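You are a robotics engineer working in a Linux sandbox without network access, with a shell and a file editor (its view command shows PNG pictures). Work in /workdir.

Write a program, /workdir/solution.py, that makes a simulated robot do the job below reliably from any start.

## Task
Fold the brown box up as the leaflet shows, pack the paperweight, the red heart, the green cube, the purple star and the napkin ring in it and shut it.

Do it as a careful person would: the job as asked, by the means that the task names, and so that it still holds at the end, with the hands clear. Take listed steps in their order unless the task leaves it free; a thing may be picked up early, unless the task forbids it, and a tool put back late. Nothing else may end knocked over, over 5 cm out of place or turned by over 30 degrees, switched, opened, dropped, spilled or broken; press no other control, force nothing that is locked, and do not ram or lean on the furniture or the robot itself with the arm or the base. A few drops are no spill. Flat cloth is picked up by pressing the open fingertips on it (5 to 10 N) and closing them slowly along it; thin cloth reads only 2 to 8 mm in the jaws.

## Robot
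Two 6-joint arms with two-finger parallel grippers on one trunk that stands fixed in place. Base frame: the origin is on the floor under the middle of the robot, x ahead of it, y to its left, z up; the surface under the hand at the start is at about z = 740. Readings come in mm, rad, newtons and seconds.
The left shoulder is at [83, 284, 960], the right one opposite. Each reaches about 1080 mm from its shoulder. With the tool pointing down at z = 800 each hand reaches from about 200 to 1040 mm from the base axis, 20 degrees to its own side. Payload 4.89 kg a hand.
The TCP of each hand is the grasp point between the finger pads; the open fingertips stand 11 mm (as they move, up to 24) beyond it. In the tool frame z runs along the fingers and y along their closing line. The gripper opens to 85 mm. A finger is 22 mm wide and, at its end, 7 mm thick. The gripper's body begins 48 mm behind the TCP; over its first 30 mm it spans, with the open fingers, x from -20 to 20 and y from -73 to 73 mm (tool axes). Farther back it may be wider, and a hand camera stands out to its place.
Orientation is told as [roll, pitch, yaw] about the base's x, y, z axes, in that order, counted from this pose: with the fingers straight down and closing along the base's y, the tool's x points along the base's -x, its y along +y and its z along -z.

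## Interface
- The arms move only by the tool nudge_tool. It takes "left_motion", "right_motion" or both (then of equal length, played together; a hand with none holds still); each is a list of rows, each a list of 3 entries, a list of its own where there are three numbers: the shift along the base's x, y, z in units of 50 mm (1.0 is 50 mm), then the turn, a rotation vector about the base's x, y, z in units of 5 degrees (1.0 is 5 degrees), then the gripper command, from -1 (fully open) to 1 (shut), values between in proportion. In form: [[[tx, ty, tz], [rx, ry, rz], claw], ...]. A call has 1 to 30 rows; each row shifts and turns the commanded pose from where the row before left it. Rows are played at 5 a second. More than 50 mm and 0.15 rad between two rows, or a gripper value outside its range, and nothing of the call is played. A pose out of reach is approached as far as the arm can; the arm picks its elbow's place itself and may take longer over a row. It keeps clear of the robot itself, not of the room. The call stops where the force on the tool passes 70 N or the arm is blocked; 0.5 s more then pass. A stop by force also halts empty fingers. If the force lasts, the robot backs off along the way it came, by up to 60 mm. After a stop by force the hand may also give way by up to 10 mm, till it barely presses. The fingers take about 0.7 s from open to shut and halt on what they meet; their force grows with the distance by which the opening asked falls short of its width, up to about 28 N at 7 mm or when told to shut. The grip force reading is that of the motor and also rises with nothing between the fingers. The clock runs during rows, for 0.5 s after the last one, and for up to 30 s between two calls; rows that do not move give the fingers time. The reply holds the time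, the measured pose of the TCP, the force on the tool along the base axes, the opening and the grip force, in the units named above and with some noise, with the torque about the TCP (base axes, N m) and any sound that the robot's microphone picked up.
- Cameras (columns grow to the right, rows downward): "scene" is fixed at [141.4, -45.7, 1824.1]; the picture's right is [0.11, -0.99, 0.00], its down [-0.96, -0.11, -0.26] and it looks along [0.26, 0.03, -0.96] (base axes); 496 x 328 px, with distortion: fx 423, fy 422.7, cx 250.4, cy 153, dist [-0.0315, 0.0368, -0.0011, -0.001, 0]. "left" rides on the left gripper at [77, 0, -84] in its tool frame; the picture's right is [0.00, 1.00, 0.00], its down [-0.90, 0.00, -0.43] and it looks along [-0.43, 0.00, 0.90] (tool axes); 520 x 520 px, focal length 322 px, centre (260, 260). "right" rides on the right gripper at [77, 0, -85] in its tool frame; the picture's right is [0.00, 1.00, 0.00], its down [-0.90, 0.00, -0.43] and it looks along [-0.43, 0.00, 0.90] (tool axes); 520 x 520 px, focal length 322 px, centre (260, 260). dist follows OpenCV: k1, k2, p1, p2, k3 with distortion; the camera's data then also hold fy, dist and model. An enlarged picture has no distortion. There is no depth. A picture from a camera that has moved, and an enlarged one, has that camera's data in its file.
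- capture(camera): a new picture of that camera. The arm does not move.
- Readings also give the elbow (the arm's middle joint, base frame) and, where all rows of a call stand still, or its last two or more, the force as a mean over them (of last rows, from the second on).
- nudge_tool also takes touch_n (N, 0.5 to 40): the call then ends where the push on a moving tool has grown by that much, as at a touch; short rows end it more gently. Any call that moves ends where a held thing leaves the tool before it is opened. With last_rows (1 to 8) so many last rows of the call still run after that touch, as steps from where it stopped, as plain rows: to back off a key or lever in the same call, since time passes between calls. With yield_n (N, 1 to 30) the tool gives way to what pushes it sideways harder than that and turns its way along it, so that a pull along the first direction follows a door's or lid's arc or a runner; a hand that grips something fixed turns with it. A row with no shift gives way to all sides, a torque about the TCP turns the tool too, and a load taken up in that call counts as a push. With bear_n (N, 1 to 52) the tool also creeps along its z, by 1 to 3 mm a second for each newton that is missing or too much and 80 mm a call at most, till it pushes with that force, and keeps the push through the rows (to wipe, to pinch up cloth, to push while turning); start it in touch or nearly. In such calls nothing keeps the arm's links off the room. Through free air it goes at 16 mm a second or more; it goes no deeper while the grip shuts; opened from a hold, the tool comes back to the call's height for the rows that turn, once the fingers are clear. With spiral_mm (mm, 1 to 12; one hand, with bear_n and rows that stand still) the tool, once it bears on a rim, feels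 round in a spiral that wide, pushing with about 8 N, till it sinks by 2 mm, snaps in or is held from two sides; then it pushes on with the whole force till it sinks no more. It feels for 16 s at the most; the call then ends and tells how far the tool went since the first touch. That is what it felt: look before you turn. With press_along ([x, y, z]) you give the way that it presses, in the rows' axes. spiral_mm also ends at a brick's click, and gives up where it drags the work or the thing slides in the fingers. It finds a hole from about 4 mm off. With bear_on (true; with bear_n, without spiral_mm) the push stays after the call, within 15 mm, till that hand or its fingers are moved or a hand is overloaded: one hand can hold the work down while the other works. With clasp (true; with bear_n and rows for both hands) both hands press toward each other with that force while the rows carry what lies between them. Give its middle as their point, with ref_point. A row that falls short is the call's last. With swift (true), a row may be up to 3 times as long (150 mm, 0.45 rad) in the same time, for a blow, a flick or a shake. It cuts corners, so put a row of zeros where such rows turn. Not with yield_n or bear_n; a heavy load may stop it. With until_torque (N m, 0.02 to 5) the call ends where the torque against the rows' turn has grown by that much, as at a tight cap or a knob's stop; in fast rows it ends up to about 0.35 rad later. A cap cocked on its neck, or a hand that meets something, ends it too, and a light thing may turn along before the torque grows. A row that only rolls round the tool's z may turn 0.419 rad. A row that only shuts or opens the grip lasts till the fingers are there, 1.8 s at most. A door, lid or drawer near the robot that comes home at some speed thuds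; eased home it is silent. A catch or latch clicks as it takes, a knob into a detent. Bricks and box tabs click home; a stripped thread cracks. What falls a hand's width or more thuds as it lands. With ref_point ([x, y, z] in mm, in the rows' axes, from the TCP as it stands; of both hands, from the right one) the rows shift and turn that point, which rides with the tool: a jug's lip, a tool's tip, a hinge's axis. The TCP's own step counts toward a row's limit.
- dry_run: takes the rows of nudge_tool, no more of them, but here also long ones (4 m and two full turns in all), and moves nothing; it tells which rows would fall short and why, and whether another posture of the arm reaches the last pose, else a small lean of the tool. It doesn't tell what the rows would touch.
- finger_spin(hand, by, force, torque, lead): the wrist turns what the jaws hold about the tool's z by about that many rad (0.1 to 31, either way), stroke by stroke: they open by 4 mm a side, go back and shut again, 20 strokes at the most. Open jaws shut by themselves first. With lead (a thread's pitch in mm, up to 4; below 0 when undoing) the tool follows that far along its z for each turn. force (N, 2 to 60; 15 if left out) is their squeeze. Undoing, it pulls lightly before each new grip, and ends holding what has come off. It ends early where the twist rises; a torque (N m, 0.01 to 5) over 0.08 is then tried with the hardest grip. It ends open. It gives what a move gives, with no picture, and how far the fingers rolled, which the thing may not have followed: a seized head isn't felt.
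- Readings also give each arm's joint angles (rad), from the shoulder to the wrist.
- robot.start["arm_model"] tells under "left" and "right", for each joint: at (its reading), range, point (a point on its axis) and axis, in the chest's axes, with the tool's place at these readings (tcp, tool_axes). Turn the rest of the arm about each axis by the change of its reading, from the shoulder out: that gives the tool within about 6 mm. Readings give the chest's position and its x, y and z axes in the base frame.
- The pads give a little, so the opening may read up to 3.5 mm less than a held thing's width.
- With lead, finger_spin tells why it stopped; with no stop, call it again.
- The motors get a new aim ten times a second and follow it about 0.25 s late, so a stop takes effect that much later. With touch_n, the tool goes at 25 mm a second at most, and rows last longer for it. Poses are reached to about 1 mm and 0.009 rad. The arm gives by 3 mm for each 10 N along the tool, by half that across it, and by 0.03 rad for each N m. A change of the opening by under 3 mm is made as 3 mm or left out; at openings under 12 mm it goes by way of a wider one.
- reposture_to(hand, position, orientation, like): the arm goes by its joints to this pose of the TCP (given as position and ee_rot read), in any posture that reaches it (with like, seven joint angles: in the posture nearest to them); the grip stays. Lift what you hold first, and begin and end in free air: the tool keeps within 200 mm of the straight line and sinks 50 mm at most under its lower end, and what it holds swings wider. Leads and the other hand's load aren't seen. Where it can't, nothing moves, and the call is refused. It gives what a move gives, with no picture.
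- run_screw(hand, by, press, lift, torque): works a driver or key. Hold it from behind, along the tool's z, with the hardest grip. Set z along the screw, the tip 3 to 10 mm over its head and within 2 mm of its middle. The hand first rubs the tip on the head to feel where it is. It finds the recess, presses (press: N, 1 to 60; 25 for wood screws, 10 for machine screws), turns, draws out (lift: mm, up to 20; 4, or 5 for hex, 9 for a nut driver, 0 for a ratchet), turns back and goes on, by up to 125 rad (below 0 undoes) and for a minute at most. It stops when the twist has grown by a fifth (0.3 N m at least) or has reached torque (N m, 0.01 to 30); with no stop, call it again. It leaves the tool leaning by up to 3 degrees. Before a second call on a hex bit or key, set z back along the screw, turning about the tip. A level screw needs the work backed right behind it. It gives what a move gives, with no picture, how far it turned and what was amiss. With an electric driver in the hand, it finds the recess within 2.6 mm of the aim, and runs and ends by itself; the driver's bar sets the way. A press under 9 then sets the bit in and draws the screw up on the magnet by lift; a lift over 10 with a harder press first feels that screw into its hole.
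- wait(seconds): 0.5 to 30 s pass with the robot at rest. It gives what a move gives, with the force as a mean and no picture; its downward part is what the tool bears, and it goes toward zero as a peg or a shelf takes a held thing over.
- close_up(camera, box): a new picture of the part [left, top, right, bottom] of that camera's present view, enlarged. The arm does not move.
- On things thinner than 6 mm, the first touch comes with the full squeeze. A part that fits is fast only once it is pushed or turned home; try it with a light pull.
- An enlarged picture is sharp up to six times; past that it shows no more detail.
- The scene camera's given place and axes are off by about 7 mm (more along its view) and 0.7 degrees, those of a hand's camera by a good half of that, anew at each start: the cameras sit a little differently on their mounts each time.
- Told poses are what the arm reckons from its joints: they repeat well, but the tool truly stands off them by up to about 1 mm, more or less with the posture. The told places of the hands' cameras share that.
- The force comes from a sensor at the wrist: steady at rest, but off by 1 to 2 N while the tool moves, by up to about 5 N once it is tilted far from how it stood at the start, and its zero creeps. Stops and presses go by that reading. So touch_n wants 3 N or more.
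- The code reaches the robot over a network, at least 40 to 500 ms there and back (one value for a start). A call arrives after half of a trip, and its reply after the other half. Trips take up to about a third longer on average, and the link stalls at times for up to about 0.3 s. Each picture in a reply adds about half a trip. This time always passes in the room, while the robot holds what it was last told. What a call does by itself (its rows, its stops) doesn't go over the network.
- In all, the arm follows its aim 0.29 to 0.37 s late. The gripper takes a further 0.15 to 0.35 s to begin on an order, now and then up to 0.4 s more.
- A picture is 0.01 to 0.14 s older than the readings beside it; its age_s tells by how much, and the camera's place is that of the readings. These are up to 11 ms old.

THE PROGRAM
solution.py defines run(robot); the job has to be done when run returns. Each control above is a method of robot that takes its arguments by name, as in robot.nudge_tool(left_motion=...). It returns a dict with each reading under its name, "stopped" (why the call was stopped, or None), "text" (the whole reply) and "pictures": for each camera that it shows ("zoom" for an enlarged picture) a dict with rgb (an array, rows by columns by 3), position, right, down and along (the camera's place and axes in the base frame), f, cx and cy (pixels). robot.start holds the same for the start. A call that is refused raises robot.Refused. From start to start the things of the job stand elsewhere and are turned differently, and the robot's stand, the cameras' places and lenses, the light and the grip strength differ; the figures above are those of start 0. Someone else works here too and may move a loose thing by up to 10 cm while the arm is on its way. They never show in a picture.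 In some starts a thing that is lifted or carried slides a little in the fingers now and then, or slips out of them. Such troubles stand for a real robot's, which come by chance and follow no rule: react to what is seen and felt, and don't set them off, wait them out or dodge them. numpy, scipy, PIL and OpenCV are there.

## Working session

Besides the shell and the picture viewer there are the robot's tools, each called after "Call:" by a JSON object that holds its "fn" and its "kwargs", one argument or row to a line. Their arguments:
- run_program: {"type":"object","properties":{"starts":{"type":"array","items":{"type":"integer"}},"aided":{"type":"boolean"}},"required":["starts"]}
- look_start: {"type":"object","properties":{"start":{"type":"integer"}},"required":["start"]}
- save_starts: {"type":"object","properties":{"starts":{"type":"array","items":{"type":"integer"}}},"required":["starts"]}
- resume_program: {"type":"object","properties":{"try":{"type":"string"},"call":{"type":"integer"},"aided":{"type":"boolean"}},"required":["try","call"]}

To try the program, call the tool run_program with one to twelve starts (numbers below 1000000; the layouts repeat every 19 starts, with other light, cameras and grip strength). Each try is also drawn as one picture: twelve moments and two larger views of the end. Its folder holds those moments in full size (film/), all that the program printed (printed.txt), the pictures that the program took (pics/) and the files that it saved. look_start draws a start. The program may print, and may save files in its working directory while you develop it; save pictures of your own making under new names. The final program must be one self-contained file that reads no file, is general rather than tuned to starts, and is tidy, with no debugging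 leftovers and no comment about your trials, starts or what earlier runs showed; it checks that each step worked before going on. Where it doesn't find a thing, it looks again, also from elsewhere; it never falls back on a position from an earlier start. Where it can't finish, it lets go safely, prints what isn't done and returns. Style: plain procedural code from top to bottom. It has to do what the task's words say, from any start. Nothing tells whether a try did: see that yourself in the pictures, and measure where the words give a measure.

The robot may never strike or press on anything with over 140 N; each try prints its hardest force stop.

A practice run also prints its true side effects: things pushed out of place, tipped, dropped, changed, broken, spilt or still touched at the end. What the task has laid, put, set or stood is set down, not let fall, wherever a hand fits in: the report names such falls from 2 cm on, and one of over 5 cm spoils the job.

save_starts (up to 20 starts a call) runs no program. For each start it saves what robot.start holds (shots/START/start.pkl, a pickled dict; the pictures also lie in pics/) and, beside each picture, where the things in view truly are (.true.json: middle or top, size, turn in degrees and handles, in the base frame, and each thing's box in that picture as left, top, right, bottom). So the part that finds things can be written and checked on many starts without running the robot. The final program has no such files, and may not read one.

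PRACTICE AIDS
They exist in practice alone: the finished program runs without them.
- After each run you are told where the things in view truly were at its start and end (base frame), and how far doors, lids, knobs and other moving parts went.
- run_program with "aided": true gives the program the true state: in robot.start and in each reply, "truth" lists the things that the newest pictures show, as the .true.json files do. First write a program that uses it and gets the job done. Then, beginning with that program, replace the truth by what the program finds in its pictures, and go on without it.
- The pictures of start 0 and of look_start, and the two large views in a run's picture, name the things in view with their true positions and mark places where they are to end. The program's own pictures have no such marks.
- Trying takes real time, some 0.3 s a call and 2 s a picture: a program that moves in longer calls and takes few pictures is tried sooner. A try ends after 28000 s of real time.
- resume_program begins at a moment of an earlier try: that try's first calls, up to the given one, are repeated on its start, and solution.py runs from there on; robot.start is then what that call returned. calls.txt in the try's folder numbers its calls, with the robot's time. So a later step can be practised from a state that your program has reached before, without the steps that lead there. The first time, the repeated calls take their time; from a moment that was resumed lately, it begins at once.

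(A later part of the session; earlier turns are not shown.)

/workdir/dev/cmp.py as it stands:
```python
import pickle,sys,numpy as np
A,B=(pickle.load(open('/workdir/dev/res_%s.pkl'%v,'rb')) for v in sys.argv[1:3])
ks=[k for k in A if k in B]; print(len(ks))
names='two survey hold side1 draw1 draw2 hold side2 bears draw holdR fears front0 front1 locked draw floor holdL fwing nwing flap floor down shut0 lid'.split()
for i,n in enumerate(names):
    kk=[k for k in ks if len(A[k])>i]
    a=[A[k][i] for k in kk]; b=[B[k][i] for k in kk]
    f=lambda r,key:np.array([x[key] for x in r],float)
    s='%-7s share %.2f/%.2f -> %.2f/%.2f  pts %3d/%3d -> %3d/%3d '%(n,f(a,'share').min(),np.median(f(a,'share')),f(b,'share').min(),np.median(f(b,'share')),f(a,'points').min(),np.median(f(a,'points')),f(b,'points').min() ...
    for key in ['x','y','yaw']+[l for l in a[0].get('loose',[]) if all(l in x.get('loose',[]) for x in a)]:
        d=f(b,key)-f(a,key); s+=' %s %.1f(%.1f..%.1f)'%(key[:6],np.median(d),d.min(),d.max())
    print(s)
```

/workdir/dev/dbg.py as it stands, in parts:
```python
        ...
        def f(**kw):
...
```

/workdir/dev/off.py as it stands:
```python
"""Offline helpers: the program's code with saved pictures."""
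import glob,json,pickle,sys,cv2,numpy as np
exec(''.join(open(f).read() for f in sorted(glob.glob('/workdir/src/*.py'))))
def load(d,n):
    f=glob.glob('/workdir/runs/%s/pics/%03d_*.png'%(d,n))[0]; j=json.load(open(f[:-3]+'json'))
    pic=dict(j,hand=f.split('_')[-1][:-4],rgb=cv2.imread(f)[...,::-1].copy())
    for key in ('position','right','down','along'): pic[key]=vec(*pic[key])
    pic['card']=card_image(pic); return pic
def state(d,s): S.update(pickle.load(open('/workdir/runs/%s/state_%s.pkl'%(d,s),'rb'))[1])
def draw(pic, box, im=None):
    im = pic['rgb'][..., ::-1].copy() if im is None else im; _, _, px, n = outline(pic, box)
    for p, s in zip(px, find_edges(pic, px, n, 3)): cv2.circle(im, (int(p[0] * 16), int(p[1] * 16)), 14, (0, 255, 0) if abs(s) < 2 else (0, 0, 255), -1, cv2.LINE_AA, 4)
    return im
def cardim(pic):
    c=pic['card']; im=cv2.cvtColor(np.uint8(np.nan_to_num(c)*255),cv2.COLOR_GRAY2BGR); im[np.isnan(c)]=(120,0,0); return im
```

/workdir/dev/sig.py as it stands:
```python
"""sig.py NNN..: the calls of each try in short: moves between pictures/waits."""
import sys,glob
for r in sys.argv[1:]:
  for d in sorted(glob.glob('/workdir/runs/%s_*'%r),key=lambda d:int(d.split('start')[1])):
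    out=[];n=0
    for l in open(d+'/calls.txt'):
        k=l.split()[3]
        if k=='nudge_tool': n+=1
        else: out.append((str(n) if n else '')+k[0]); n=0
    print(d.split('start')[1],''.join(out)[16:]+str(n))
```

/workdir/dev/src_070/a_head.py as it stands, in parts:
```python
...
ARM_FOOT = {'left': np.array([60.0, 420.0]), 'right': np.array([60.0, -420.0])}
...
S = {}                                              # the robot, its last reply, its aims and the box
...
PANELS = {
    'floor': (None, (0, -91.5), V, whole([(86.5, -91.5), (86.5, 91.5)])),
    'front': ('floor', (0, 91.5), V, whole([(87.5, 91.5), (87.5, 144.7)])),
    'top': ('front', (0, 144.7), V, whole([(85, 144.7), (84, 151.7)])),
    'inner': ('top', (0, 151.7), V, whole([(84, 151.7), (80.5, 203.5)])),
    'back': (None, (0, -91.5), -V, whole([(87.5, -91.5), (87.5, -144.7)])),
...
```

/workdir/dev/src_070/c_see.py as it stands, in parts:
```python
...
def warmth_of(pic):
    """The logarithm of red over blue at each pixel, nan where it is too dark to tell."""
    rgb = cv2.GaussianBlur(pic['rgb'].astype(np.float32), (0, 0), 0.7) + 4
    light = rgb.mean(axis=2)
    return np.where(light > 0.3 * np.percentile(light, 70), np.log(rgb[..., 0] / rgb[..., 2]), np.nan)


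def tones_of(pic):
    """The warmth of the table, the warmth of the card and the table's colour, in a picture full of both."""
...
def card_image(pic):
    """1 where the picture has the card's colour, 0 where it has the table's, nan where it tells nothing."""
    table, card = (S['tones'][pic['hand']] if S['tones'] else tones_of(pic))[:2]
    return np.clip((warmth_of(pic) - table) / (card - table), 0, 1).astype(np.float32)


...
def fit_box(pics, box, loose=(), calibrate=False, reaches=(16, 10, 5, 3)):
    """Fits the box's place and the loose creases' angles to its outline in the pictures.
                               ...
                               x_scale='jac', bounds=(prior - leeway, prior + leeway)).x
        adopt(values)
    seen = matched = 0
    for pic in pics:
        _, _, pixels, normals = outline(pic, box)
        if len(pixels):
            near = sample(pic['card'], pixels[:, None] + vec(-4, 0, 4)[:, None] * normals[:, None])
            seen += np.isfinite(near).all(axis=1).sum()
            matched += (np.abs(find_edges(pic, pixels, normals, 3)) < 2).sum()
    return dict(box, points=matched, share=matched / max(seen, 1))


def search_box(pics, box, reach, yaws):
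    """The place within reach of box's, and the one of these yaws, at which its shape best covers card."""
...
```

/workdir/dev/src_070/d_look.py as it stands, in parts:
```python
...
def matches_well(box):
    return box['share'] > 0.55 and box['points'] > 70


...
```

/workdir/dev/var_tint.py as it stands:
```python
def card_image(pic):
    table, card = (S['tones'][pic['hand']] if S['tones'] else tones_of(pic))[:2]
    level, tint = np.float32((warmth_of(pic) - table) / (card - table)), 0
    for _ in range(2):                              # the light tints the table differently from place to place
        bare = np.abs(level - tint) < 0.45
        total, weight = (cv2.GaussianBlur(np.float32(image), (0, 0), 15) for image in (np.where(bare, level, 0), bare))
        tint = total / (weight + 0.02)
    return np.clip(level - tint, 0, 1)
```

```bash
cd /workdir && python3 - <<'E'
import pickle,numpy as np,glob
B=pickle.load(open('dev/res_tint.pkl','rb'))
names='two survey hold side1 draw1 draw2 hold side2 bears draw holdR fears front0 front1 locked draw floor holdL fwing nwing flap floor down shut0 lid'.split()
for k,r in B.items():
    low=[(n,int(x['points']),round(x['share'],2)) for n,x in zip(names,r) if x['points']<96 or x['share']<0.72]
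    if low: print(k,low)
for i,key in ((18,'far wing'),(19,'near wing'),(20,'flap'),(13,'front'),(14,'front'),(24,'lid')):
    print(key,np.sort([r[i][key] for r in B.values() if len(r)>i]).round()[[0,1,2,3,-4,-3,-2,-1]])
E
python3 dev/sig.py 056 060 061 062 063 069 070 080 | grep -E "w3c1c|w[0-9]c1c1[0-9]w3" | cut -c1-110
```

```text
056_start32 [('fwing', 93, np.float64(0.93))]
056_start37 [('flap', 93, np.float64(0.91))]
061_start44 [('survey', 103, np.float64(0.69))]
061_start46 [('front1', 107, np.float64(0.72))]
061_start50 [('survey', 133, np.float64(0.65)), ('hold', 116, np.float64(0.66)), ('side1', 108, np.float64(0.63)), ('draw1', 140, np.float64(0.67))]
062_start54 [('front1', 116, np.float64(0.71))]
063_start1111 [('survey', 88, np.float64(0.59)), ('fwing', 92, np.float64(0.75)), ('nwing', 85, np.float64(0.72)), ('flap', 82, np.float64(0.71))]
063_start202 [('survey', 98, np.float64(0.62)), ('hold', 119, np.float64(0.65)), ('side1', 106, np.float64(0.62)), ('draw1', 145, np.float64(0.68))]
069_start404 [('fwing', 95, np.float64(0.97))]
070_start1901 [('nwing', 93, np.float64(0.95)), ('flap', 93, np.float64(1.03))]
070_start1907 [('holdR', 95, np.float64(0.75))]
070_start1908 [('nwing', 72, np.float64(1.03)), ('floor', 78, np.float64(0.72))]
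080_start1912 [('survey', 104, np.float64(0.66)), ('hold', 120, np.float64(0.66)), ('side1', 117, np.float64(0.65)), ('draw1', 146, np.float64(0.69))]
080_start1913 [('front1', 113, np.float64(0.72)), ('fwing', 79, np.float64(1.07)), ('flap', 76, np.float64(0.74)), ('floor', 53, np.float64(0.74)), ('down', 68, np.float64(0.66))]
far wing [29. 90. 90. 90. 92. 92. 92. 92.]
near wing [29. 89. 89. 89. 91. 91. 91. 92.]
flap [ 3.  6. 57. 58. 62. 62. 62. 63.]
front [45. 46. 46. 46. 49. 49. 49. 49.]
front [88. 89. 89. 89. 89. 89. 89. 90.]
lid [89 89 89 92 92 92 92 92]
19 c14w3c4c7c6c12w3c2w4w3c4c6c2w4w3c1c12w2c24w4w1w6c2c4w4c6c12w3c12w3c13w3c4c8c2c1c1c10c1c1c1c2c1c10c1c1c1c10c
25 c15w3c4c7c6c13w3c2w4w3c4c6c2w4w3c1c12w2c24w4w1w6c2c4w4c6c12w3c12w3c12w3c4c8c2c1c1c1c1c10c1c1c1c10c1c1c1c10c
29 c15w3c4c7c6c12w3c2w4w3c4c6c2w4w3c1c12w2c24w4w4w1w6c2c4w4c6c13w3c12w3c12w3c4c8c2c1c1c1c10c1c1c1c10c1c1c1c10c
32 c15w3c4c7c6c12w3c2w4w3c4c6c2w4w3c1c12w2c23w1w6c2c4w4c6c12w3c13w3c12w3c4c8c2c1c1c10c1c1c1c10c1c1c1c10c1c1c1c
35 c12w3c4c7c6c13w3c2w4w3c4c6c2w4w3c1c12w2c24w4w1w6c2c4w4c6c12w3c12w3c12w3c4c8c2c1c1c10c1c1c1c10c1c1c1c10c1c1c
37 c17w3c4c7c6c13w3c2w4w3c4c6c2w4w3c1c13w2c25w4w1w6c2c4w4c6c13w3c14w3c12w3c4c8c2c1c1c2c1c7c1c1c1c2c1c10c1c1c1c
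38 c15w3c4c7c6c12w3c2w4w3c4c6c2w4w3c1c12w2c24w1w6c2c4w4c6c13w3c12w3c12w3c4c8c2c1c1c10c1c1c1c10c1c1c1c1c10c1c1c
39 c17w3c4c7c6c12w3c2w4w3c4c6c2w4w3c1c12w2c23w1w6c2c4w4c6c10w3c12w3c12w3c4c8c2c1c1c10c1c1c1c10c1c1c1c1c1c10c1c
40 c14w3c4c7c6c18w3c2w4w3c4c6c2w4w3c1c12w2c24w1w6c2c4w4c6c11w3c13w3c12w3c4c8c2c1c1c7c1c1c1c10c1c1c1c10c1c1c1c1
41 c13w3c4c7c6c15w3c2w4w3c4c6c2w4w3c1c12w2c23w1w6c2c4w4c6c12w3c12w3c12w3c4c8c2c1c1c10c1c1c1c1c1c10c1c1c1c10c1c
42 c12w3c4c7c6c15w3c2w4w3c4c6c2w4w3c1c12w2c24w1w6c2c4w4c6c12w3c12w3c12w3c4c8c2c1c1c10c1c1c1c2c1c10c1c1c1c10c1c
43 c17w3c4c7c6c13w3c2w4w3c4c6c2w4w3c1c12w2c24w1w6c2c4w4c6c12w3c13w3c12w3c4c8c2c1c1c10c1c1c1c10c1c1c1c2c1c10c1c
44 c17w3c4c7c6c13w3c2w4w3c4c6c2w4w3c1c14w2c23w1w6c2c4w4c6c12w3c14w3c12w3c4c8c2c1c1c1c1c10c1c1c1c10c1c1c1c10c1c
45 c14w3c4c7c6c12w3c2w4w3c4c6c2w4w3c1c12w2c25w1w6c2c4w4c6c12w3c13w3c12w3c4c8c2c1c1c10c1c1c1c10c1c1c1c10c1c1c1c
46 c16w3c4c7c6c12w3c2w4w3c4c6c2w4w3c1c12w2c24w1w6c2c4w4c6c13w3c12w3c12w3c4c8c2c1c1c10c1c1c1c1c1c1c10c1c1c1c10c
47 c12w3c4c7c6c18w3c2w4w3c4c6c2w4w3c1c12w2c23w1w6c2c4w4c6c12w3c12w3c13w3c4c8c2c1c1c1c2c1c7c1c1c10c1c1c1c10c1c1
48 c16w3c4c7c6c12w3c2w4w3c4c6c2w4w3c1c12w2c24w1w6c2c4w4c6c12w3c12w3c12w3c4c8c2c1c1c1c10c1c1c1c10c1c1c1c10c1c1c
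49 c15w3c4c7c6c12w3c2w4w3c4c6c2w4w3c1c12w2c24w1w6c2c4w4c6c12w3c12w3c12w3c4c8c2c1c1c10c1c1c1c10c1c1c1c10c1c1c1c
50 c13w3c4c7c6c18w3c2w4w3c4c6c2w4w3c1c12w2c24w1w6c2c4w4c6c12w3c12w3c12w3c4c8c2c1c1c1c10c1c1c1c10c1c1c1c10c1c1c
51 c15w3c4c7c6c12w3c2w4w3c4c6c2w4w3c1c13w2c24w1w6c2c4w4c6c13w3c12w3c13w3c4c8c2c1c1c10c1c1c1c10c1c1c1c10c1c1c1c
52 c13w3c4c7c6c13w3c2w4w3c4c6c2w4w3c1c12w2c24w1w6c2c4w4c6c12w3c13w3c11w3c4c8c2c1c1c10c1c1c1c1c1c10c1c1c1c1c1c1
53 c13w3c4c7c6c17w3c2w4w3c4c6c2w4w3c1c12w2c23w1w6c2c4w4c6c12w3c12w3c12w3c4c8c2c1c1c10c1c1c1c10c1c1c1c10c1c1c1c
54 c12w3c4c7c6c15w3c2w4w3c4c6c2w4w3c1c13w2c24w1w6c2c4w4c6c10w3c14w3c12w3c4c8c2c1c1c10c1c1c1c10c1c1c1c10c1c1c1c
55 c13w3c4c7c6c14w3c2w4w3c4c6c2w4w3c1c12w2c24w1w6c2c4w4c6c12w3c12w3c13w3c4c8c2c1c1c10c1c1c1c10c1c1c1c10c1c1c1c
56 c18w3c4c7c6c13w3c2w4w3c4c6c2w4w3c1c13w2c24w1w6c2c4w4c6c12w3c12w3c12w3c4c8c2c1c1c10c1c1c1c10c1c1c1c10c1c1c1c
101 c18w3c4c7c6c12w3c2w4w3c4c6c2w4w3c1c12w2c24w1w6c2c4w4c6c13w3c12w3c12w3c4c8c2c1c1c1c10c1c1c1c10c1c1c1c10c1c1
202 c12w3c4c7c6c13w3c2w4w3c4c6c2w4w3c1c12w2c25w1w6c2c4w4c6c12w3c12w3c12w3c4c8c2c1c1c1c10c1c1c1c10c1c1c1c10c1c1
303 c16w3c4c7c6c12w3c2w4w3c4c6c2w4w3c1c12w2c24w1w6c2c4w4c6c12w3c12w3c12w3c4c8c2c1c1c10c1c1c1c10c1c1c1c10c1c1c1
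404 c18w3c4c7c6c12w3c2w4w3c4c6c2w4w3c1c13w2c24w1w6c2c4w4c6c12w3c12w3c12w3c4c8c2c1c1c10c1c1c1c9c1c1c1c1c12
505 c12w3c4c7c6c12w3c2w4w3c4c6c2w4w3c1c12w2c25w1w6c2c4w4c6c12w3c12w3c12w3c4c8c2c1c1c2c1c10c1c1c1c10c1c1c1c10c1
606 c13w3c4c7c6c16w3c2w4w3c4c6c2w4w3c1c12w2c24w1w6c2c4w4c6c12w3c13w3c12w3c4c8c2c1c1c10c1c1c1c10c1c1c1c10c1c1c1
707 c12w3c4c7c6c15w3c2w4w3c4c6c2w4w3c1c14w2c24w1w6c2c4w4c6c12w3c12w3c12w3c4c8c2c1c1c2c1c10c1c1c1c10c1c1c1c10c1
808 c17w3c4c7c6c12w3c2w4w3c4c6c2w4w3c1c12w2c24w1w6c2c4w4c6c12w3c12w3c12w3c4c8c2c1c1c1c2c1c10c1c1c1c10c1c1c1c10
909 c13w3c4c7c6c16w3c2w4w3c4c6c2w4w3c1c12w2c24w1w6c2c4w4c6c10w3c12w3c12w3c4c8c2c1c1c10c1c1c1c10c1c1c1c2c1c10c1
1010 c13w3c4c7c6c17w3c2w4w3c4c6c2w4w3c1c13w2c24w1w6c2c4w4c6c11w3c12w3c12w3c4c8c2c1c1c10c1c1c1c1c1c10c1c1c1c10c
1111 c13w3c4c7c6c16w3c2w4w3c4c6c2w4w3c1c11w2c24w1w6c2c4w4c6c12w3c13w3c11w3c4c8c2c1c1c1c10c1c1c1c10c1c1c1c10c1c
1212 c12w3c4c7c6c15w3c2w4w3c4c6c2w4w3c1c12w2c23w1w6c2c4w4c6c12w3c12w3c12w3c4c8c2c1c1c10c1c1c1c10c1c1c1c10c1c1c
40 c13w3c4c7c6c15w3c2w4w3c4c6c2w4w3c1c12w2c23w1w6c2c4w4c6c10w3c14w3c13w3c4c8c2c1c1c10c1c1c1c10c1c1c1c1c1c10c1c
47 c12w3c4c7c6c16w3c2w4w3c4c6c2w4w3c1c12w2c24w1w6c2c4w4c6c12w3c14w3c14w3c4c8c2c1c1c1c10c1c1c1c10c1c1c1c10c1c1c
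404 c16w3c4c7c6c12w3c2w4w3c4c6c2w4w3c1c11w2c24w1w6c2c4w4c6c13w3c13w3c12w3c4c8c2c1c1c10c1c1c1c10c1c1c1c10c1c1c1
1900 c14w3c4c7c6c12w3c2w4w3c4c6c2w4w3c1c13w2c24w1w6c2c4w4c6c12w3c15w3c12w3c4c8c2c1c1c10c1c1c1c10c1c1c1c2c1c10c
1901 c16w3c4c7c6c13w3c2w4w3c4c6c2w4w3c1c12w2c24w1w6c2c4w4c6c12w3c13w3c12w3c4c8c2c1c1c10c1c1c1c10c1c1c1c1c1c10c
1902 c14w3c4c7c6c17w3c2w4w3c4c6c2w4w3c1c13w2c23w1w6c2c4w4c6c12w3c12w3c12w3c4c8c2c1c1c10c1c1c1c10c1c1c1c1c1c10c
1903 c13w3c4c7c6c16w3c2w4w3c4c6c2w4w3c1c12w2c24w1w6c2c4w4c6c12w3c13w3c12w3c4c8c2c1c1c10c1c1c1c1c1c10c1c1c1c10c
1904 c11w3c4c7c6c17w3c2w4w3c4c6c2w4w3c1c14w2c23w1w6c2c4w4c6c12w3c12w3c12w3c4c8c2c1c1c10c1c1c1c10c1c1c1c7c1c1c1
1905 c16w3c4c7c6c12w3c2w4w3c4c6c2w4w3c1c13w2c24w1w6c2c4w4c6c11w3c12w3c12w3c4c8c2c1c1c10c1c1c1c10c1c1c1c10c1c1c
1906 c15w3c4c7c6c13w3c2w4w3c4c6c2w4w3c1c12w2c26w1w6c2c4w4c6c12w3c13w3c12w3c4c8c2c1c1c1c10c1c1c1c10c1c1c1c10c1c
1907 c14w3c4c7c6c12w3c2w4w3c4c6c2w4w3c1c12w2c24w1w6c2c4w4c6c11w3c12w3c12w3c4c8c2c1c1c10c1c1c1c6c1c1c1c10c1c1c1
1908 c15w3c4c7c6c12w3c2w4w3c4c6c2w4w3c1c12w2c24w1w6c2c4w4c6c13w3c1c12w3c12w3c4c8c2c1c1c10c1c1c1c1c1c1c10c1c1c1
1909 c12w3c4c7c6c18w3c2w4w3c4c6c2w4w3c1c12w2c24w1w6c2c4w4c6c12w3c12w3c13w3c4c8c2c1c1c1c10c1c1c1c10c1c1c1c10c1c
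1911 c12w3c4c7c6c12w3c2w4w3c4c6c2w4w3c1c13w2c24w1w6c2c4w4c6c12w3c12w3c12w3c4c8c2c1c1c10c1c1c1c10c1c1c1c10c1c1c
1912 c12w3c4c7c6c13w3c2w4w3c4c6c2w4w3c1c12w2c24w1w6c2c4w4c6c12w3c12w3c12w3c4c8c2c1c1c1c10c1c1c1c10c1c1c1c10c1c
1913 c13w3c4c7c6c13w3c2w4w3c4c6c2w4w3c1c12w2c24w1w6c2c4w4c6c1c1c10w3c1c1c12w3c1c1ccc0
1914 c13w3c4c7c6c12w3c2w4w3c4c6c2w4w3c1c12w2c24w1w6c2c4w4c6c12w3c12w3c12w3c4c8c2c1c1c7c1c1c2c1c10c1c1c1c1c1c10
1915 c12w3c4c7c6c14w3c2w4w3c4c6c2w4w3c1c12w2c24w1w6c2c4w4c6c12w3c12w3c12w3c4c8c2c1c1c10c1c1c1c10c1c1c1c10c1c1c
1916 c12w3c4c7c6c16w3c2w4w3c4c6c2w4w3c1c12w2c24w1w6c2c4w4c6c13w3c12w3c12w3c4c8c2c1c1c10c1c1c1c10c1c1c1c10c1c1c
1917 c13w3c4c7c6c14w3c2w4w3c4c6c2w4w3c1c12w2c25w1w6c2c4w4c6c12w3c14w3c13w3c4c8c2c1c1c10c1c1c1c10c1c1c1c10c1c1c
1918 c18w3c4c7c6c13w3c2w4w3c4c6c2w4w3c1c12w2c23w1w6c2c4w4c6c12w3c12w3c12w3c4c8c2c1c1c10c1c1c1c10c1c1c1c10c1c1c
3810 c16w3c4c7c6c12w3c2w4w3c4c6c2w4w3c1c12w2c24w1w6c2c4w4c6c13w3c12w3c12w3c4c8c2c1c1c1c10c1c1c1c10c1c1c1c10c1c
```

```bash
cd /workdir && cat > /tmp/v.py <<'E'
exec(open('/workdir/dev/off.py').read()); exec(open('/workdir/dev/var_%s.py'%sys.argv[1]).read())
ims=[]
for d in ('063_start1111','063_start202','061_start44'):
    fs=[f for f in sorted(glob.glob('/workdir/runs/%s/pics/*.png'%d)) if ('left' in f[-10:] or 'right' in f[-10:]) and '/000_' not in f]
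    ns=[int(f.split('/')[-1][:3]) for f in fs]
    S.update(tones={},mount={h:np.zeros(6) for h in ARM_FOOT},box=dict.fromkeys([*PANELS,'x','y','yaw'],0.0))
    pics=[load(d,n) for n in ns[:8]]
    b=fit_box(pics[:2],search_box(pics[:2],dict(S['box'],x=480,y=-100),400,range(-60,61,3)),calibrate=True)
    b=fit_box(pics,b,calibrate=True)
    r=[fit_box([p],b,reaches=()) for p in pics[2:]]; print(d,[(int(x['points']),float(round(x['share'],2))) for x in r]); print([tones_of(p)[:2].round(2).tolist() for p in pics[2:]])
    p=pics[2+int(np.argmin([x['share'] for x in r]))]
    ims.append(np.vstack([draw(p,b)[:420],draw(p,b,cardim(p))[:420]]))
cv2.imwrite('view/s.png',np.hstack(ims))
E
python3 /tmp/v.py tint
```

```text
063_start1111 [(160, 0.86), (176, 0.94), (156, 0.98), (148, 0.95), (109, 0.71), (88, 0.59)]
[[0.19, 0.64], [0.16, 0.64], [0.19, 0.64], [0.21, 0.69], [0.19, 0.69], [0.19, 0.69]]
063_start202 [(130, 0.75), (135, 0.7), (117, 0.78), (115, 0.67), (119, 0.8), (98, 0.62)]
[[-0.01, 0.39], [-0.04, 0.39], [-0.04, 0.41], [-0.06, 0.41], [-0.06, 0.41], [-0.09, 0.41]]
061_start44 [(155, 0.96), (169, 0.94), (103, 0.69), (180, 0.95), (180, 0.97), (173, 0.99)]
[[0.06, 0.46], [0.04, 0.46], [0.04, 0.44], [0.11, 0.51], [0.06, 0.51], [0.09, 0.54]]
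```

View /workdir/view/s.png

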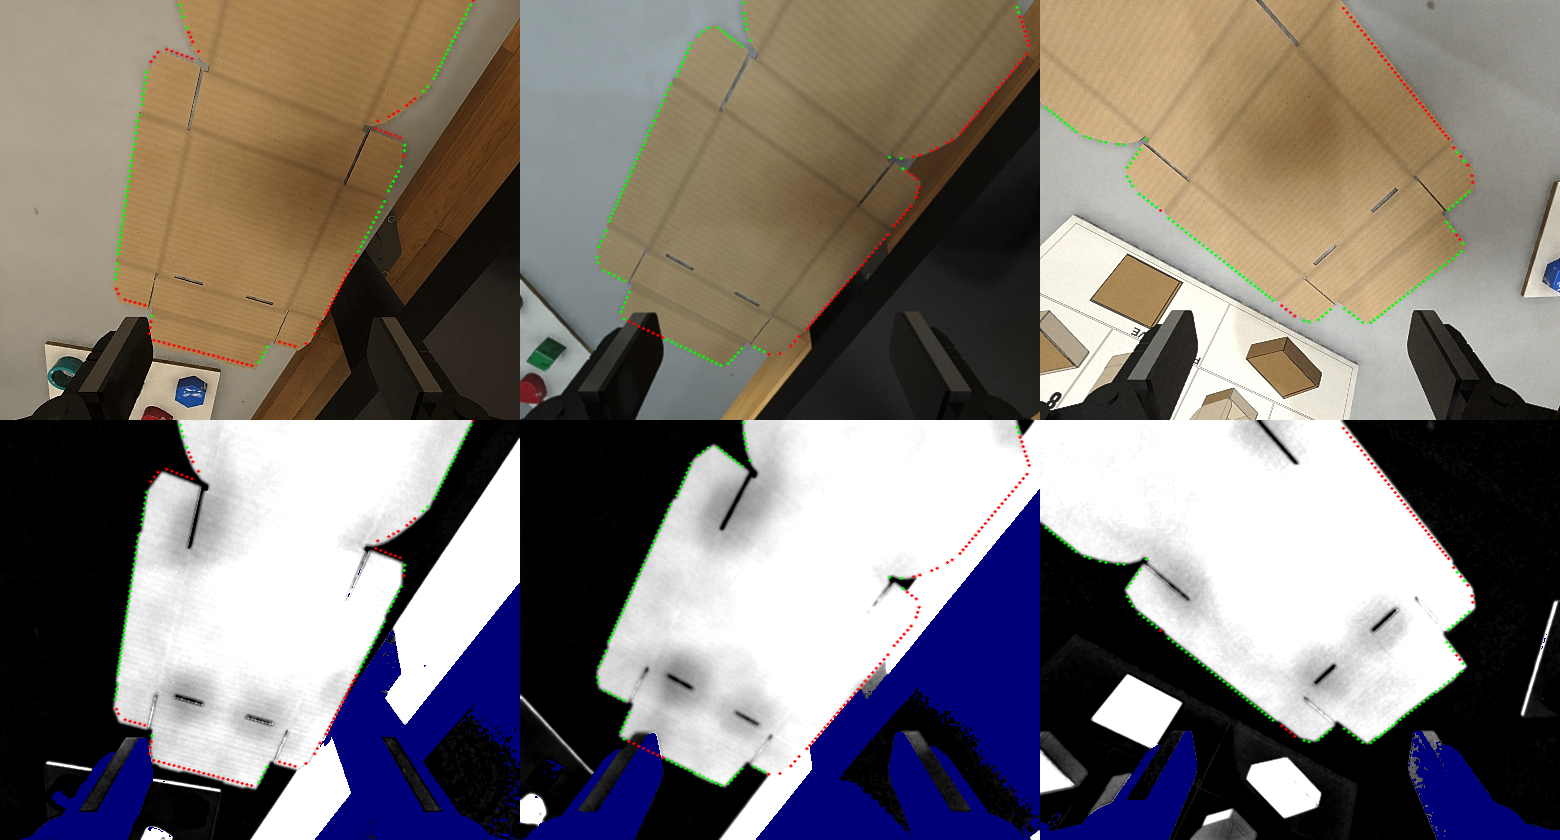

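```bash
cd /workdir && python3 - <<'E'
p='src/c_see.py'; s=open(p).read()
def rep(a,b):
    global s
    assert s.count(a)==1,a
    s=s.replace(a,b)
rep('''    return np.clip((warmth_of(pic) - table) / (card - table), 0, 1).astype(np.float32)
''','''    level, tint = np.float32((warmth_of(pic) - table) / (card - table)), 0
    for _ in range(3):                              # the light tints the table differently from place to place
        bare = cv2.erode(np.float32(np.abs(level - tint) < 0.4), np.ones((5, 5)))
        total, weight = (cv2.GaussianBlur(image, (0, 0), 15) for image in (bare * np.nan_to_num(level), bare))
        tint = total / (weight + 0.02)
    return np.clip(level - tint, 0, 1)
''')
rep("normals, 3)) < 2).sum()","normals, 3)) < 2.5).sum()")
open(p,'w').write(s)
p='src/d_look.py'; s=open(p).read()
rep("box['share'] > 0.55 and box['points'] > 70","box['share'] > 0.5 and box['points'] > 60")
open(p,'w').write(s)
E
touch dev/var_new.py; python3 /tmp/v.py new; (timeout 3000 python3 dev/replay.py new 056,060,061,062,063,069,070,080 > /tmp/o.log 2>&1); python3 dev/cmp.py old new
```

```text
063_start1111 [(167, 0.89), (175, 0.94), (157, 0.98), (153, 0.98), (110, 0.72), (97, 0.66)]
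[[0.19, 0.64], [0.16, 0.64], [0.19, 0.64], [0.21, 0.69], [0.19, 0.69], [0.19, 0.69]]
063_start202 [(130, 0.76), (128, 0.66), (119, 0.8), (116, 0.67), (122, 0.81), (98, 0.62)]
[[-0.01, 0.39], [-0.04, 0.39], [-0.04, 0.41], [-0.06, 0.41], [-0.06, 0.41], [-0.09, 0.41]]
061_start44 [(159, 0.99), (168, 0.93), (115, 0.77), (181, 0.95), (181, 0.98), (173, 0.99)]
[[0.06, 0.46], [0.04, 0.46], [0.04, 0.44], [0.11, 0.51], [0.06, 0.51], [0.09, 0.54]]
59
two     share 0.90/1.00 -> 0.90/1.00  pts 177/207 -> 177/208  x -0.4(-9.4..3.5) y -0.1(-13.3..9.4) yaw 0.0(-0.3..0.3)
survey  share 0.59/0.88 -> 0.62/0.93  pts  88/162 ->  97/171  x 0.3(0.1..0.6) y 0.0(-0.4..0.3) yaw -0.0(-0.1..0.1)
hold    share 0.61/0.95 -> 0.65/0.98  pts 107/184 -> 116/195  x 0.3(-0.2..0.7) y 0.1(-0.5..0.5) yaw -0.0(-0.3..0.1)
side1   share 0.60/0.87 -> 0.62/0.90  pts 104/164 -> 106/176  x 0.3(-0.2..0.7) y 0.1(-0.2..0.5) yaw -0.0(-0.2..0.1)
draw1   share 0.65/0.89 -> 0.67/0.94  pts 137/194 -> 143/207  x 0.3(-0.3..0.7) y 0.0(-0.3..0.3) yaw 0.0(-0.1..0.1)
draw2   share 0.69/0.92 -> 0.85/0.96  pts 149/204 -> 177/214  x 0.3(-0.2..0.6) y 0.1(-0.1..0.4) yaw 0.0(-0.1..0.1)
hold    share 0.66/0.95 -> 0.81/0.96  pts 127/185 -> 151/190  x 0.3(-0.2..0.6) y 0.2(-0.1..0.6) yaw 0.0(-0.2..0.1)
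side2   share 0.64/0.87 -> 0.80/0.89  pts 125/171 -> 151/174  x 0.3(-0.3..0.6) y 0.2(-0.3..0.6) yaw 0.0(-0.2..0.1)
bears   share 0.65/0.93 -> 0.87/0.95  pts 131/184 -> 167/188  x 0.4(-0.1..0.8) y 0.2(-0.3..0.8) yaw -0.0(-0.2..0.1) far si 0.2(-0.3..0.6) near s -0.1(-0.6..0.7)
draw    share 0.66/0.92 -> 0.92/0.96  pts 151/207 -> 196/214  x 0.4(-0.1..0.8) y 0.0(-0.3..0.3) yaw 0.0(-0.1..0.1)
holdR   share 0.66/0.79 -> 0.75/0.86  pts  96/120 -> 104/131  x 0.4(0.0..0.7) y 0.1(-1.3..1.7) yaw -0.0(-0.2..0.1)
fears   share 0.75/0.84 -> 0.85/0.92  pts 102/128 -> 112/137  x 0.2(-0.3..0.6) y -0.0(-1.1..1.6) yaw -0.1(-0.2..0.1) far si -0.1(-0.5..0.4) near s 0.2(-0.3..1.8)
front0  share 0.79/0.88 -> 0.84/0.91  pts 108/135 -> 113/139  x 0.2(-0.3..0.6) y -0.1(-0.5..0.4) yaw -0.1(-0.2..0.1)
front1  share 0.66/0.75 -> 0.72/0.81  pts  96/124 -> 106/131  x 0.2(-0.4..0.5) y 0.0(-1.3..4.6) yaw -0.0(-0.3..0.1) front -0.1(-2.9..2.3)
locked  share 0.84/0.94 -> 0.90/0.97  pts 139/157 -> 142/167  x 0.3(-0.1..0.7) y 0.0(-0.3..0.5) yaw -0.0(-0.2..0.1) front -0.0(-0.5..0.3)
draw    share 0.73/0.97 -> 0.91/0.97  pts 166/218 -> 203/219  x 0.3(0.0..0.7) y 0.0(-0.2..0.3) yaw 0.0(-0.2..0.2)
floor   share 0.71/0.95 -> 0.93/0.98  pts 171/234 -> 210/241  x 0.3(-0.4..0.8) y 0.0(-0.2..0.4) yaw 0.0(-0.2..0.3) floor -0.1(-0.4..0.5)
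holdL   share 0.53/0.89 -> 0.79/1.01  pts  54/ 99 -> 100/110  x 0.6(-0.1..1.6) y 0.8(0.3..1.1) yaw -0.2(-0.5..0.1) floor 0.3(-1.3..2.7)
fwing   share 0.64/0.94 -> 0.79/1.04  pts  67/ 98 ->  79/106  x 0.3(-0.7..1.1) y 0.8(0.3..1.2) yaw 0.0(-0.5..0.2) far wi 0.5(-1.4..1.0)
nwing   share 0.63/0.96 -> 0.79/1.01  pts  69/111 ->  76/114  x 0.4(-0.3..1.1) y 0.9(0.3..1.3) yaw 0.0(-0.4..0.1) near w -0.2(-6.2..1.4)
flap    share 0.30/0.98 -> 0.75/1.03  pts  31/106 ->  79/113  x 0.4(-0.3..1.8) y 0.2(-0.3..0.7) yaw 0.0(-0.3..0.2) flap 0.7(-18.9..1.8)
floor   share 0.67/0.96 -> 0.75/0.99  pts  48/224 ->  54/229  x 0.3(-0.6..0.7) y 0.0(-0.4..13.1) yaw 0.0(-0.1..0.3) floor -0.1(-0.8..5.0)
down    share 0.50/0.91 -> 0.68/0.96  pts  54/163 ->  67/165  x 0.4(0.1..3.5) y 0.1(-0.1..0.7) yaw 0.1(-0.4..0.3) back -0.8(-9.1..1.6) lid 0.5(-1.6..9.5)
shut0   share 0.76/0.87 -> 0.86/0.95  pts 121/156 -> 132/168  x 0.3(-0.2..0.7) y 0.0(-0.2..0.3) yaw 0.1(-0.2..0.4) back -0.3(-1.7..1.0) lid -0.1(-1.5..1.2)
lid     share 0.75/0.84 -> 0.79/0.92  pts 267/333 -> 275/350  x 0.3(-0.0..0.7) y 0.1(-0.1..0.4) yaw 0.0(-0.1..0.2) back 0.0(0.0..0.0) lid 0.0(-3.0..3.0)
```

View /workdir/view/s.png

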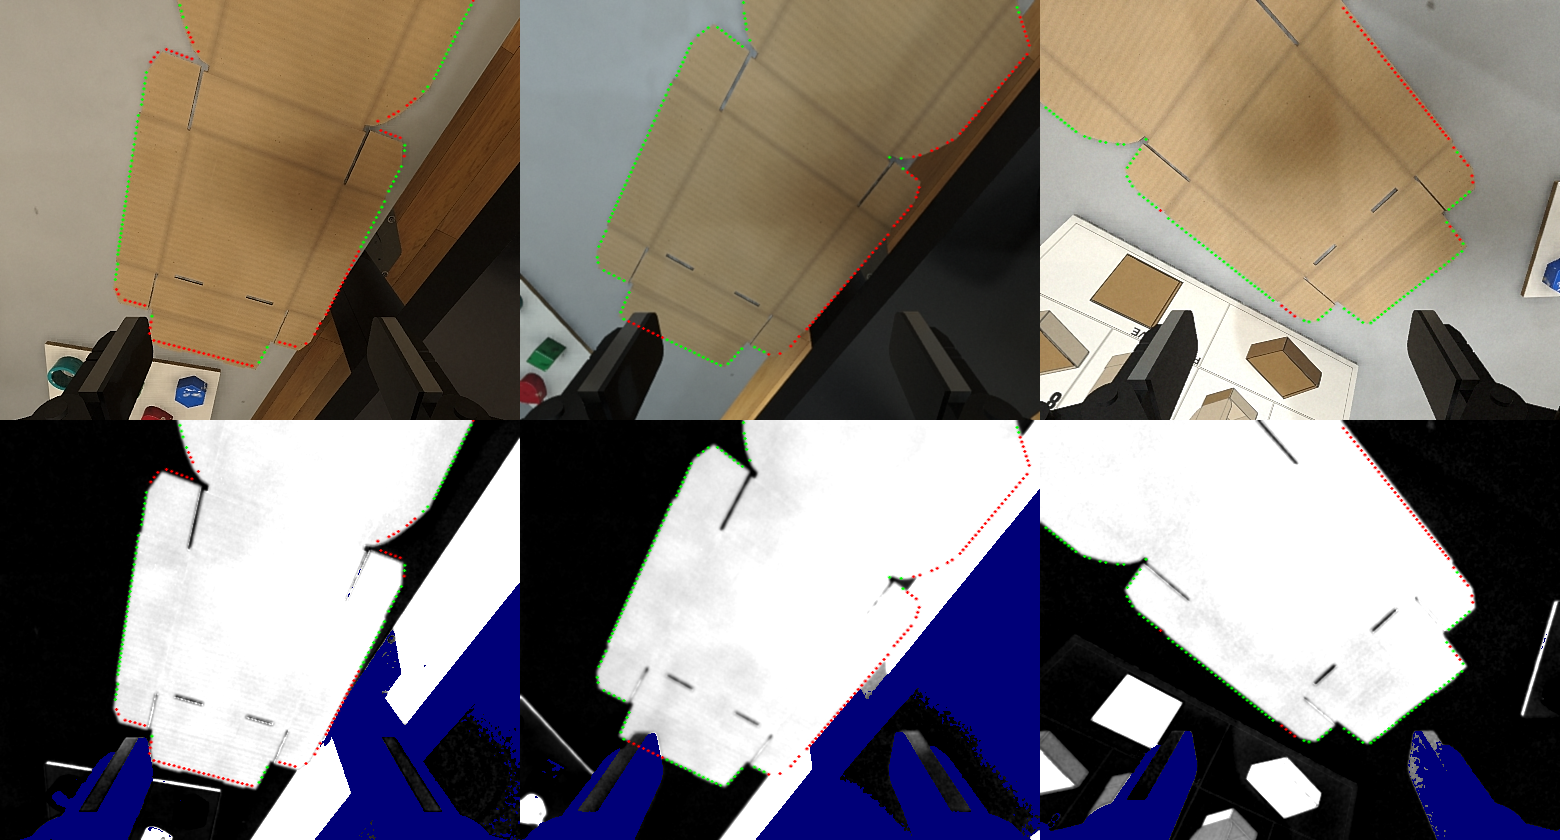

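```bash
cd /workdir; cat > /tmp/v2.py <<'E'
exec(open('/workdir/dev/off.py').read())
for d in ('063_start1111','061_start44','070_start1907','070_start1900'):
    fs=[f for f in sorted(glob.glob('/workdir/runs/%s/pics/*.png'%d)) if ('left' in f[-10:] or 'right' in f[-10:]) and '/000_' not in f]
    ns=[int(f.split('/')[-1][:3]) for f in fs]
    S.update(tones={},mount={h:np.zeros(6) for h in ARM_FOOT},box=dict.fromkeys([*PANELS,'x','y','yaw'],0.0))
    pics=[load(d,n) for n in ns[:9]]
    b=fit_box(pics[:2],search_box(pics[:2],dict(S['box'],x=480,y=-100),400,range(-60,61,3)),calibrate=True)
    for it in range(3):
        b=fit_box(pics[:8],b,calibrate=True)
        print(d,'%.1f %.1f %.2f'%(b['x'],b['y'],b['yaw']),S['mount']['left'].round(1),S['mount']['right'].round(1),b['points'])
    for p in pics:
        c=fit_box([p],b); print('   ',p['hand'],p['age_s'],'%.1f %.1f %.2f'%(c['x']-b['x'],c['y']-b['y'],c['yaw']-b['yaw']),'%.2f'%c['share'],end=' |')
    print()
E
python3 /tmp/v2.py
```

```text
063_start1111 403.6 -184.7 6.66 [ 1.8  1.2 -8.1  0.3  0.  -0.1] [ 4.1 -2.7 -4.8 -0.6 -0.4 -0.5] 1058
063_start1111 403.6 -184.7 6.66 [ 1.8  1.2 -8.1  0.3  0.  -0.1] [ 4.1 -2.7 -4.8 -0.6 -0.4 -0.5] 1058
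063_start1111 403.6 -184.7 6.66 [ 1.8  1.2 -8.1  0.3  0.  -0.1] [ 4.1 -2.7 -4.8 -0.6 -0.4 -0.5] 1058
    left 0.051 -0.1 -0.9 -0.17 0.81 |    right 0.04 0.2 0.4 -0.09 0.99 |    left 0.037 0.1 -0.5 0.03 0.89 |    left 0.021 0.1 -0.6 -0.01 0.94 |    left 0.038 -0.1 -0.8 0.03 0.99 |    right 0.024 -0.5 1.8 -0.03 0.98 |    right 0.051 -0.5 4.2 0.07 0.92 |    right 0.045 -0.5 4.5 -0.02 0.97 |    right 0.035 0.7 2.1 -0.18 0.97 |
061_start44 457.3 -176.0 -19.24 [ 0.6  4.2 -9.6  0.4 -0.1 -0.1] [ 1.1 -0.8  0.3  0.5  0.5 -0.7] 1205
061_start44 457.3 -175.9 -19.24 [ 0.6  4.2 -9.6  0.4 -0.1 -0.1] [ 1.1 -0.8  0.3  0.5  0.5 -0.7] 1205
061_start44 457.3 -175.9 -19.24 [ 0.6  4.2 -9.6  0.4 -0.1 -0.1] [ 1.1 -0.8  0.3  0.5  0.5 -0.7] 1205
    left 0.039 0.6 -0.6 -0.06 1.00 |    right 0.029 0.1 -0.1 0.01 1.00 |    left 0.043 -0.4 -0.5 -0.02 0.99 |    left 0.024 -0.0 -0.1 -0.01 0.94 |    left 0.039 -2.5 0.2 0.11 1.00 |    right 0.023 0.3 0.2 -0.01 0.95 |    right 0.037 0.0 0.2 0.09 0.98 |    right 0.029 0.4 0.1 -0.10 0.99 |    right 0.021 -0.0 0.4 -0.08 1.00 |
070_start1907 477.0 53.0 -2.44 [ 0.5 -0.9 -3.9 -0.8  0.5  0.3] [ 0.2 -4.6 -1.  -0.2  0.   0.1] 1213
070_start1907 477.0 53.0 -2.44 [ 0.5 -0.9 -3.9 -0.8  0.5  0.3] [ 0.2 -4.6 -1.  -0.2  0.   0.1] 1213
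070_start1907 477.0 53.0 -2.44 [ 0.5 -0.9 -3.9 -0.8  0.5  0.3] [ 0.2 -4.6 -1.  -0.2  0.   0.1] 1213
    left 0.05 -0.0 0.4 -0.06 1.00 |    right 0.03 -0.1 0.1 -0.02 0.99 |    left 0.033 0.0 0.8 -0.02 1.01 |    left 0.034 0.0 -0.2 0.00 0.95 |    left 0.035 -0.0 0.3 0.03 0.97 |    right 0.035 0.1 -0.2 -0.00 0.95 |    right 0.037 -0.0 0.2 0.04 0.94 |    right 0.048 0.1 -0.0 -0.09 0.98 |    right 0.031 0.2 -0.2 -0.03 1.00 |
070_start1900 475.8 -154.7 3.70 [ 0.3  1.   5.1 -0.   0.1 -0.5] [-2.  -2.2  3.4 -0.2  0.1 -0.2] 1227
070_start1900 475.8 -154.7 3.71 [ 0.3  1.   5.1 -0.   0.1 -0.5] [-2.  -2.2  3.4 -0.2  0.1 -0.2] 1226
070_start1900 475.8 -154.7 3.71 [ 0.3  1.   5.1 -0.   0.1 -0.5] [-2.  -2.2  3.4 -0.2  0.1 -0.2] 1226
    left 0.027 -0.3 -0.0 -0.21 1.00 |    right 0.035 0.1 -0.0 -0.01 1.00 |    left 0.03 -0.0 0.3 0.07 0.94 |    left 0.044 -0.0 0.4 -0.00 1.00 |    left 0.037 0.1 0.3 0.00 1.00 |    right 0.032 0.0 -0.3 -0.02 0.98 |    right 0.045 0.0 -0.7 0.08 0.99 |    right 0.039 -0.0 -0.5 -0.05 1.00 |    right 0.029 -0.2 -0.7 -0.03 0.99 |
```

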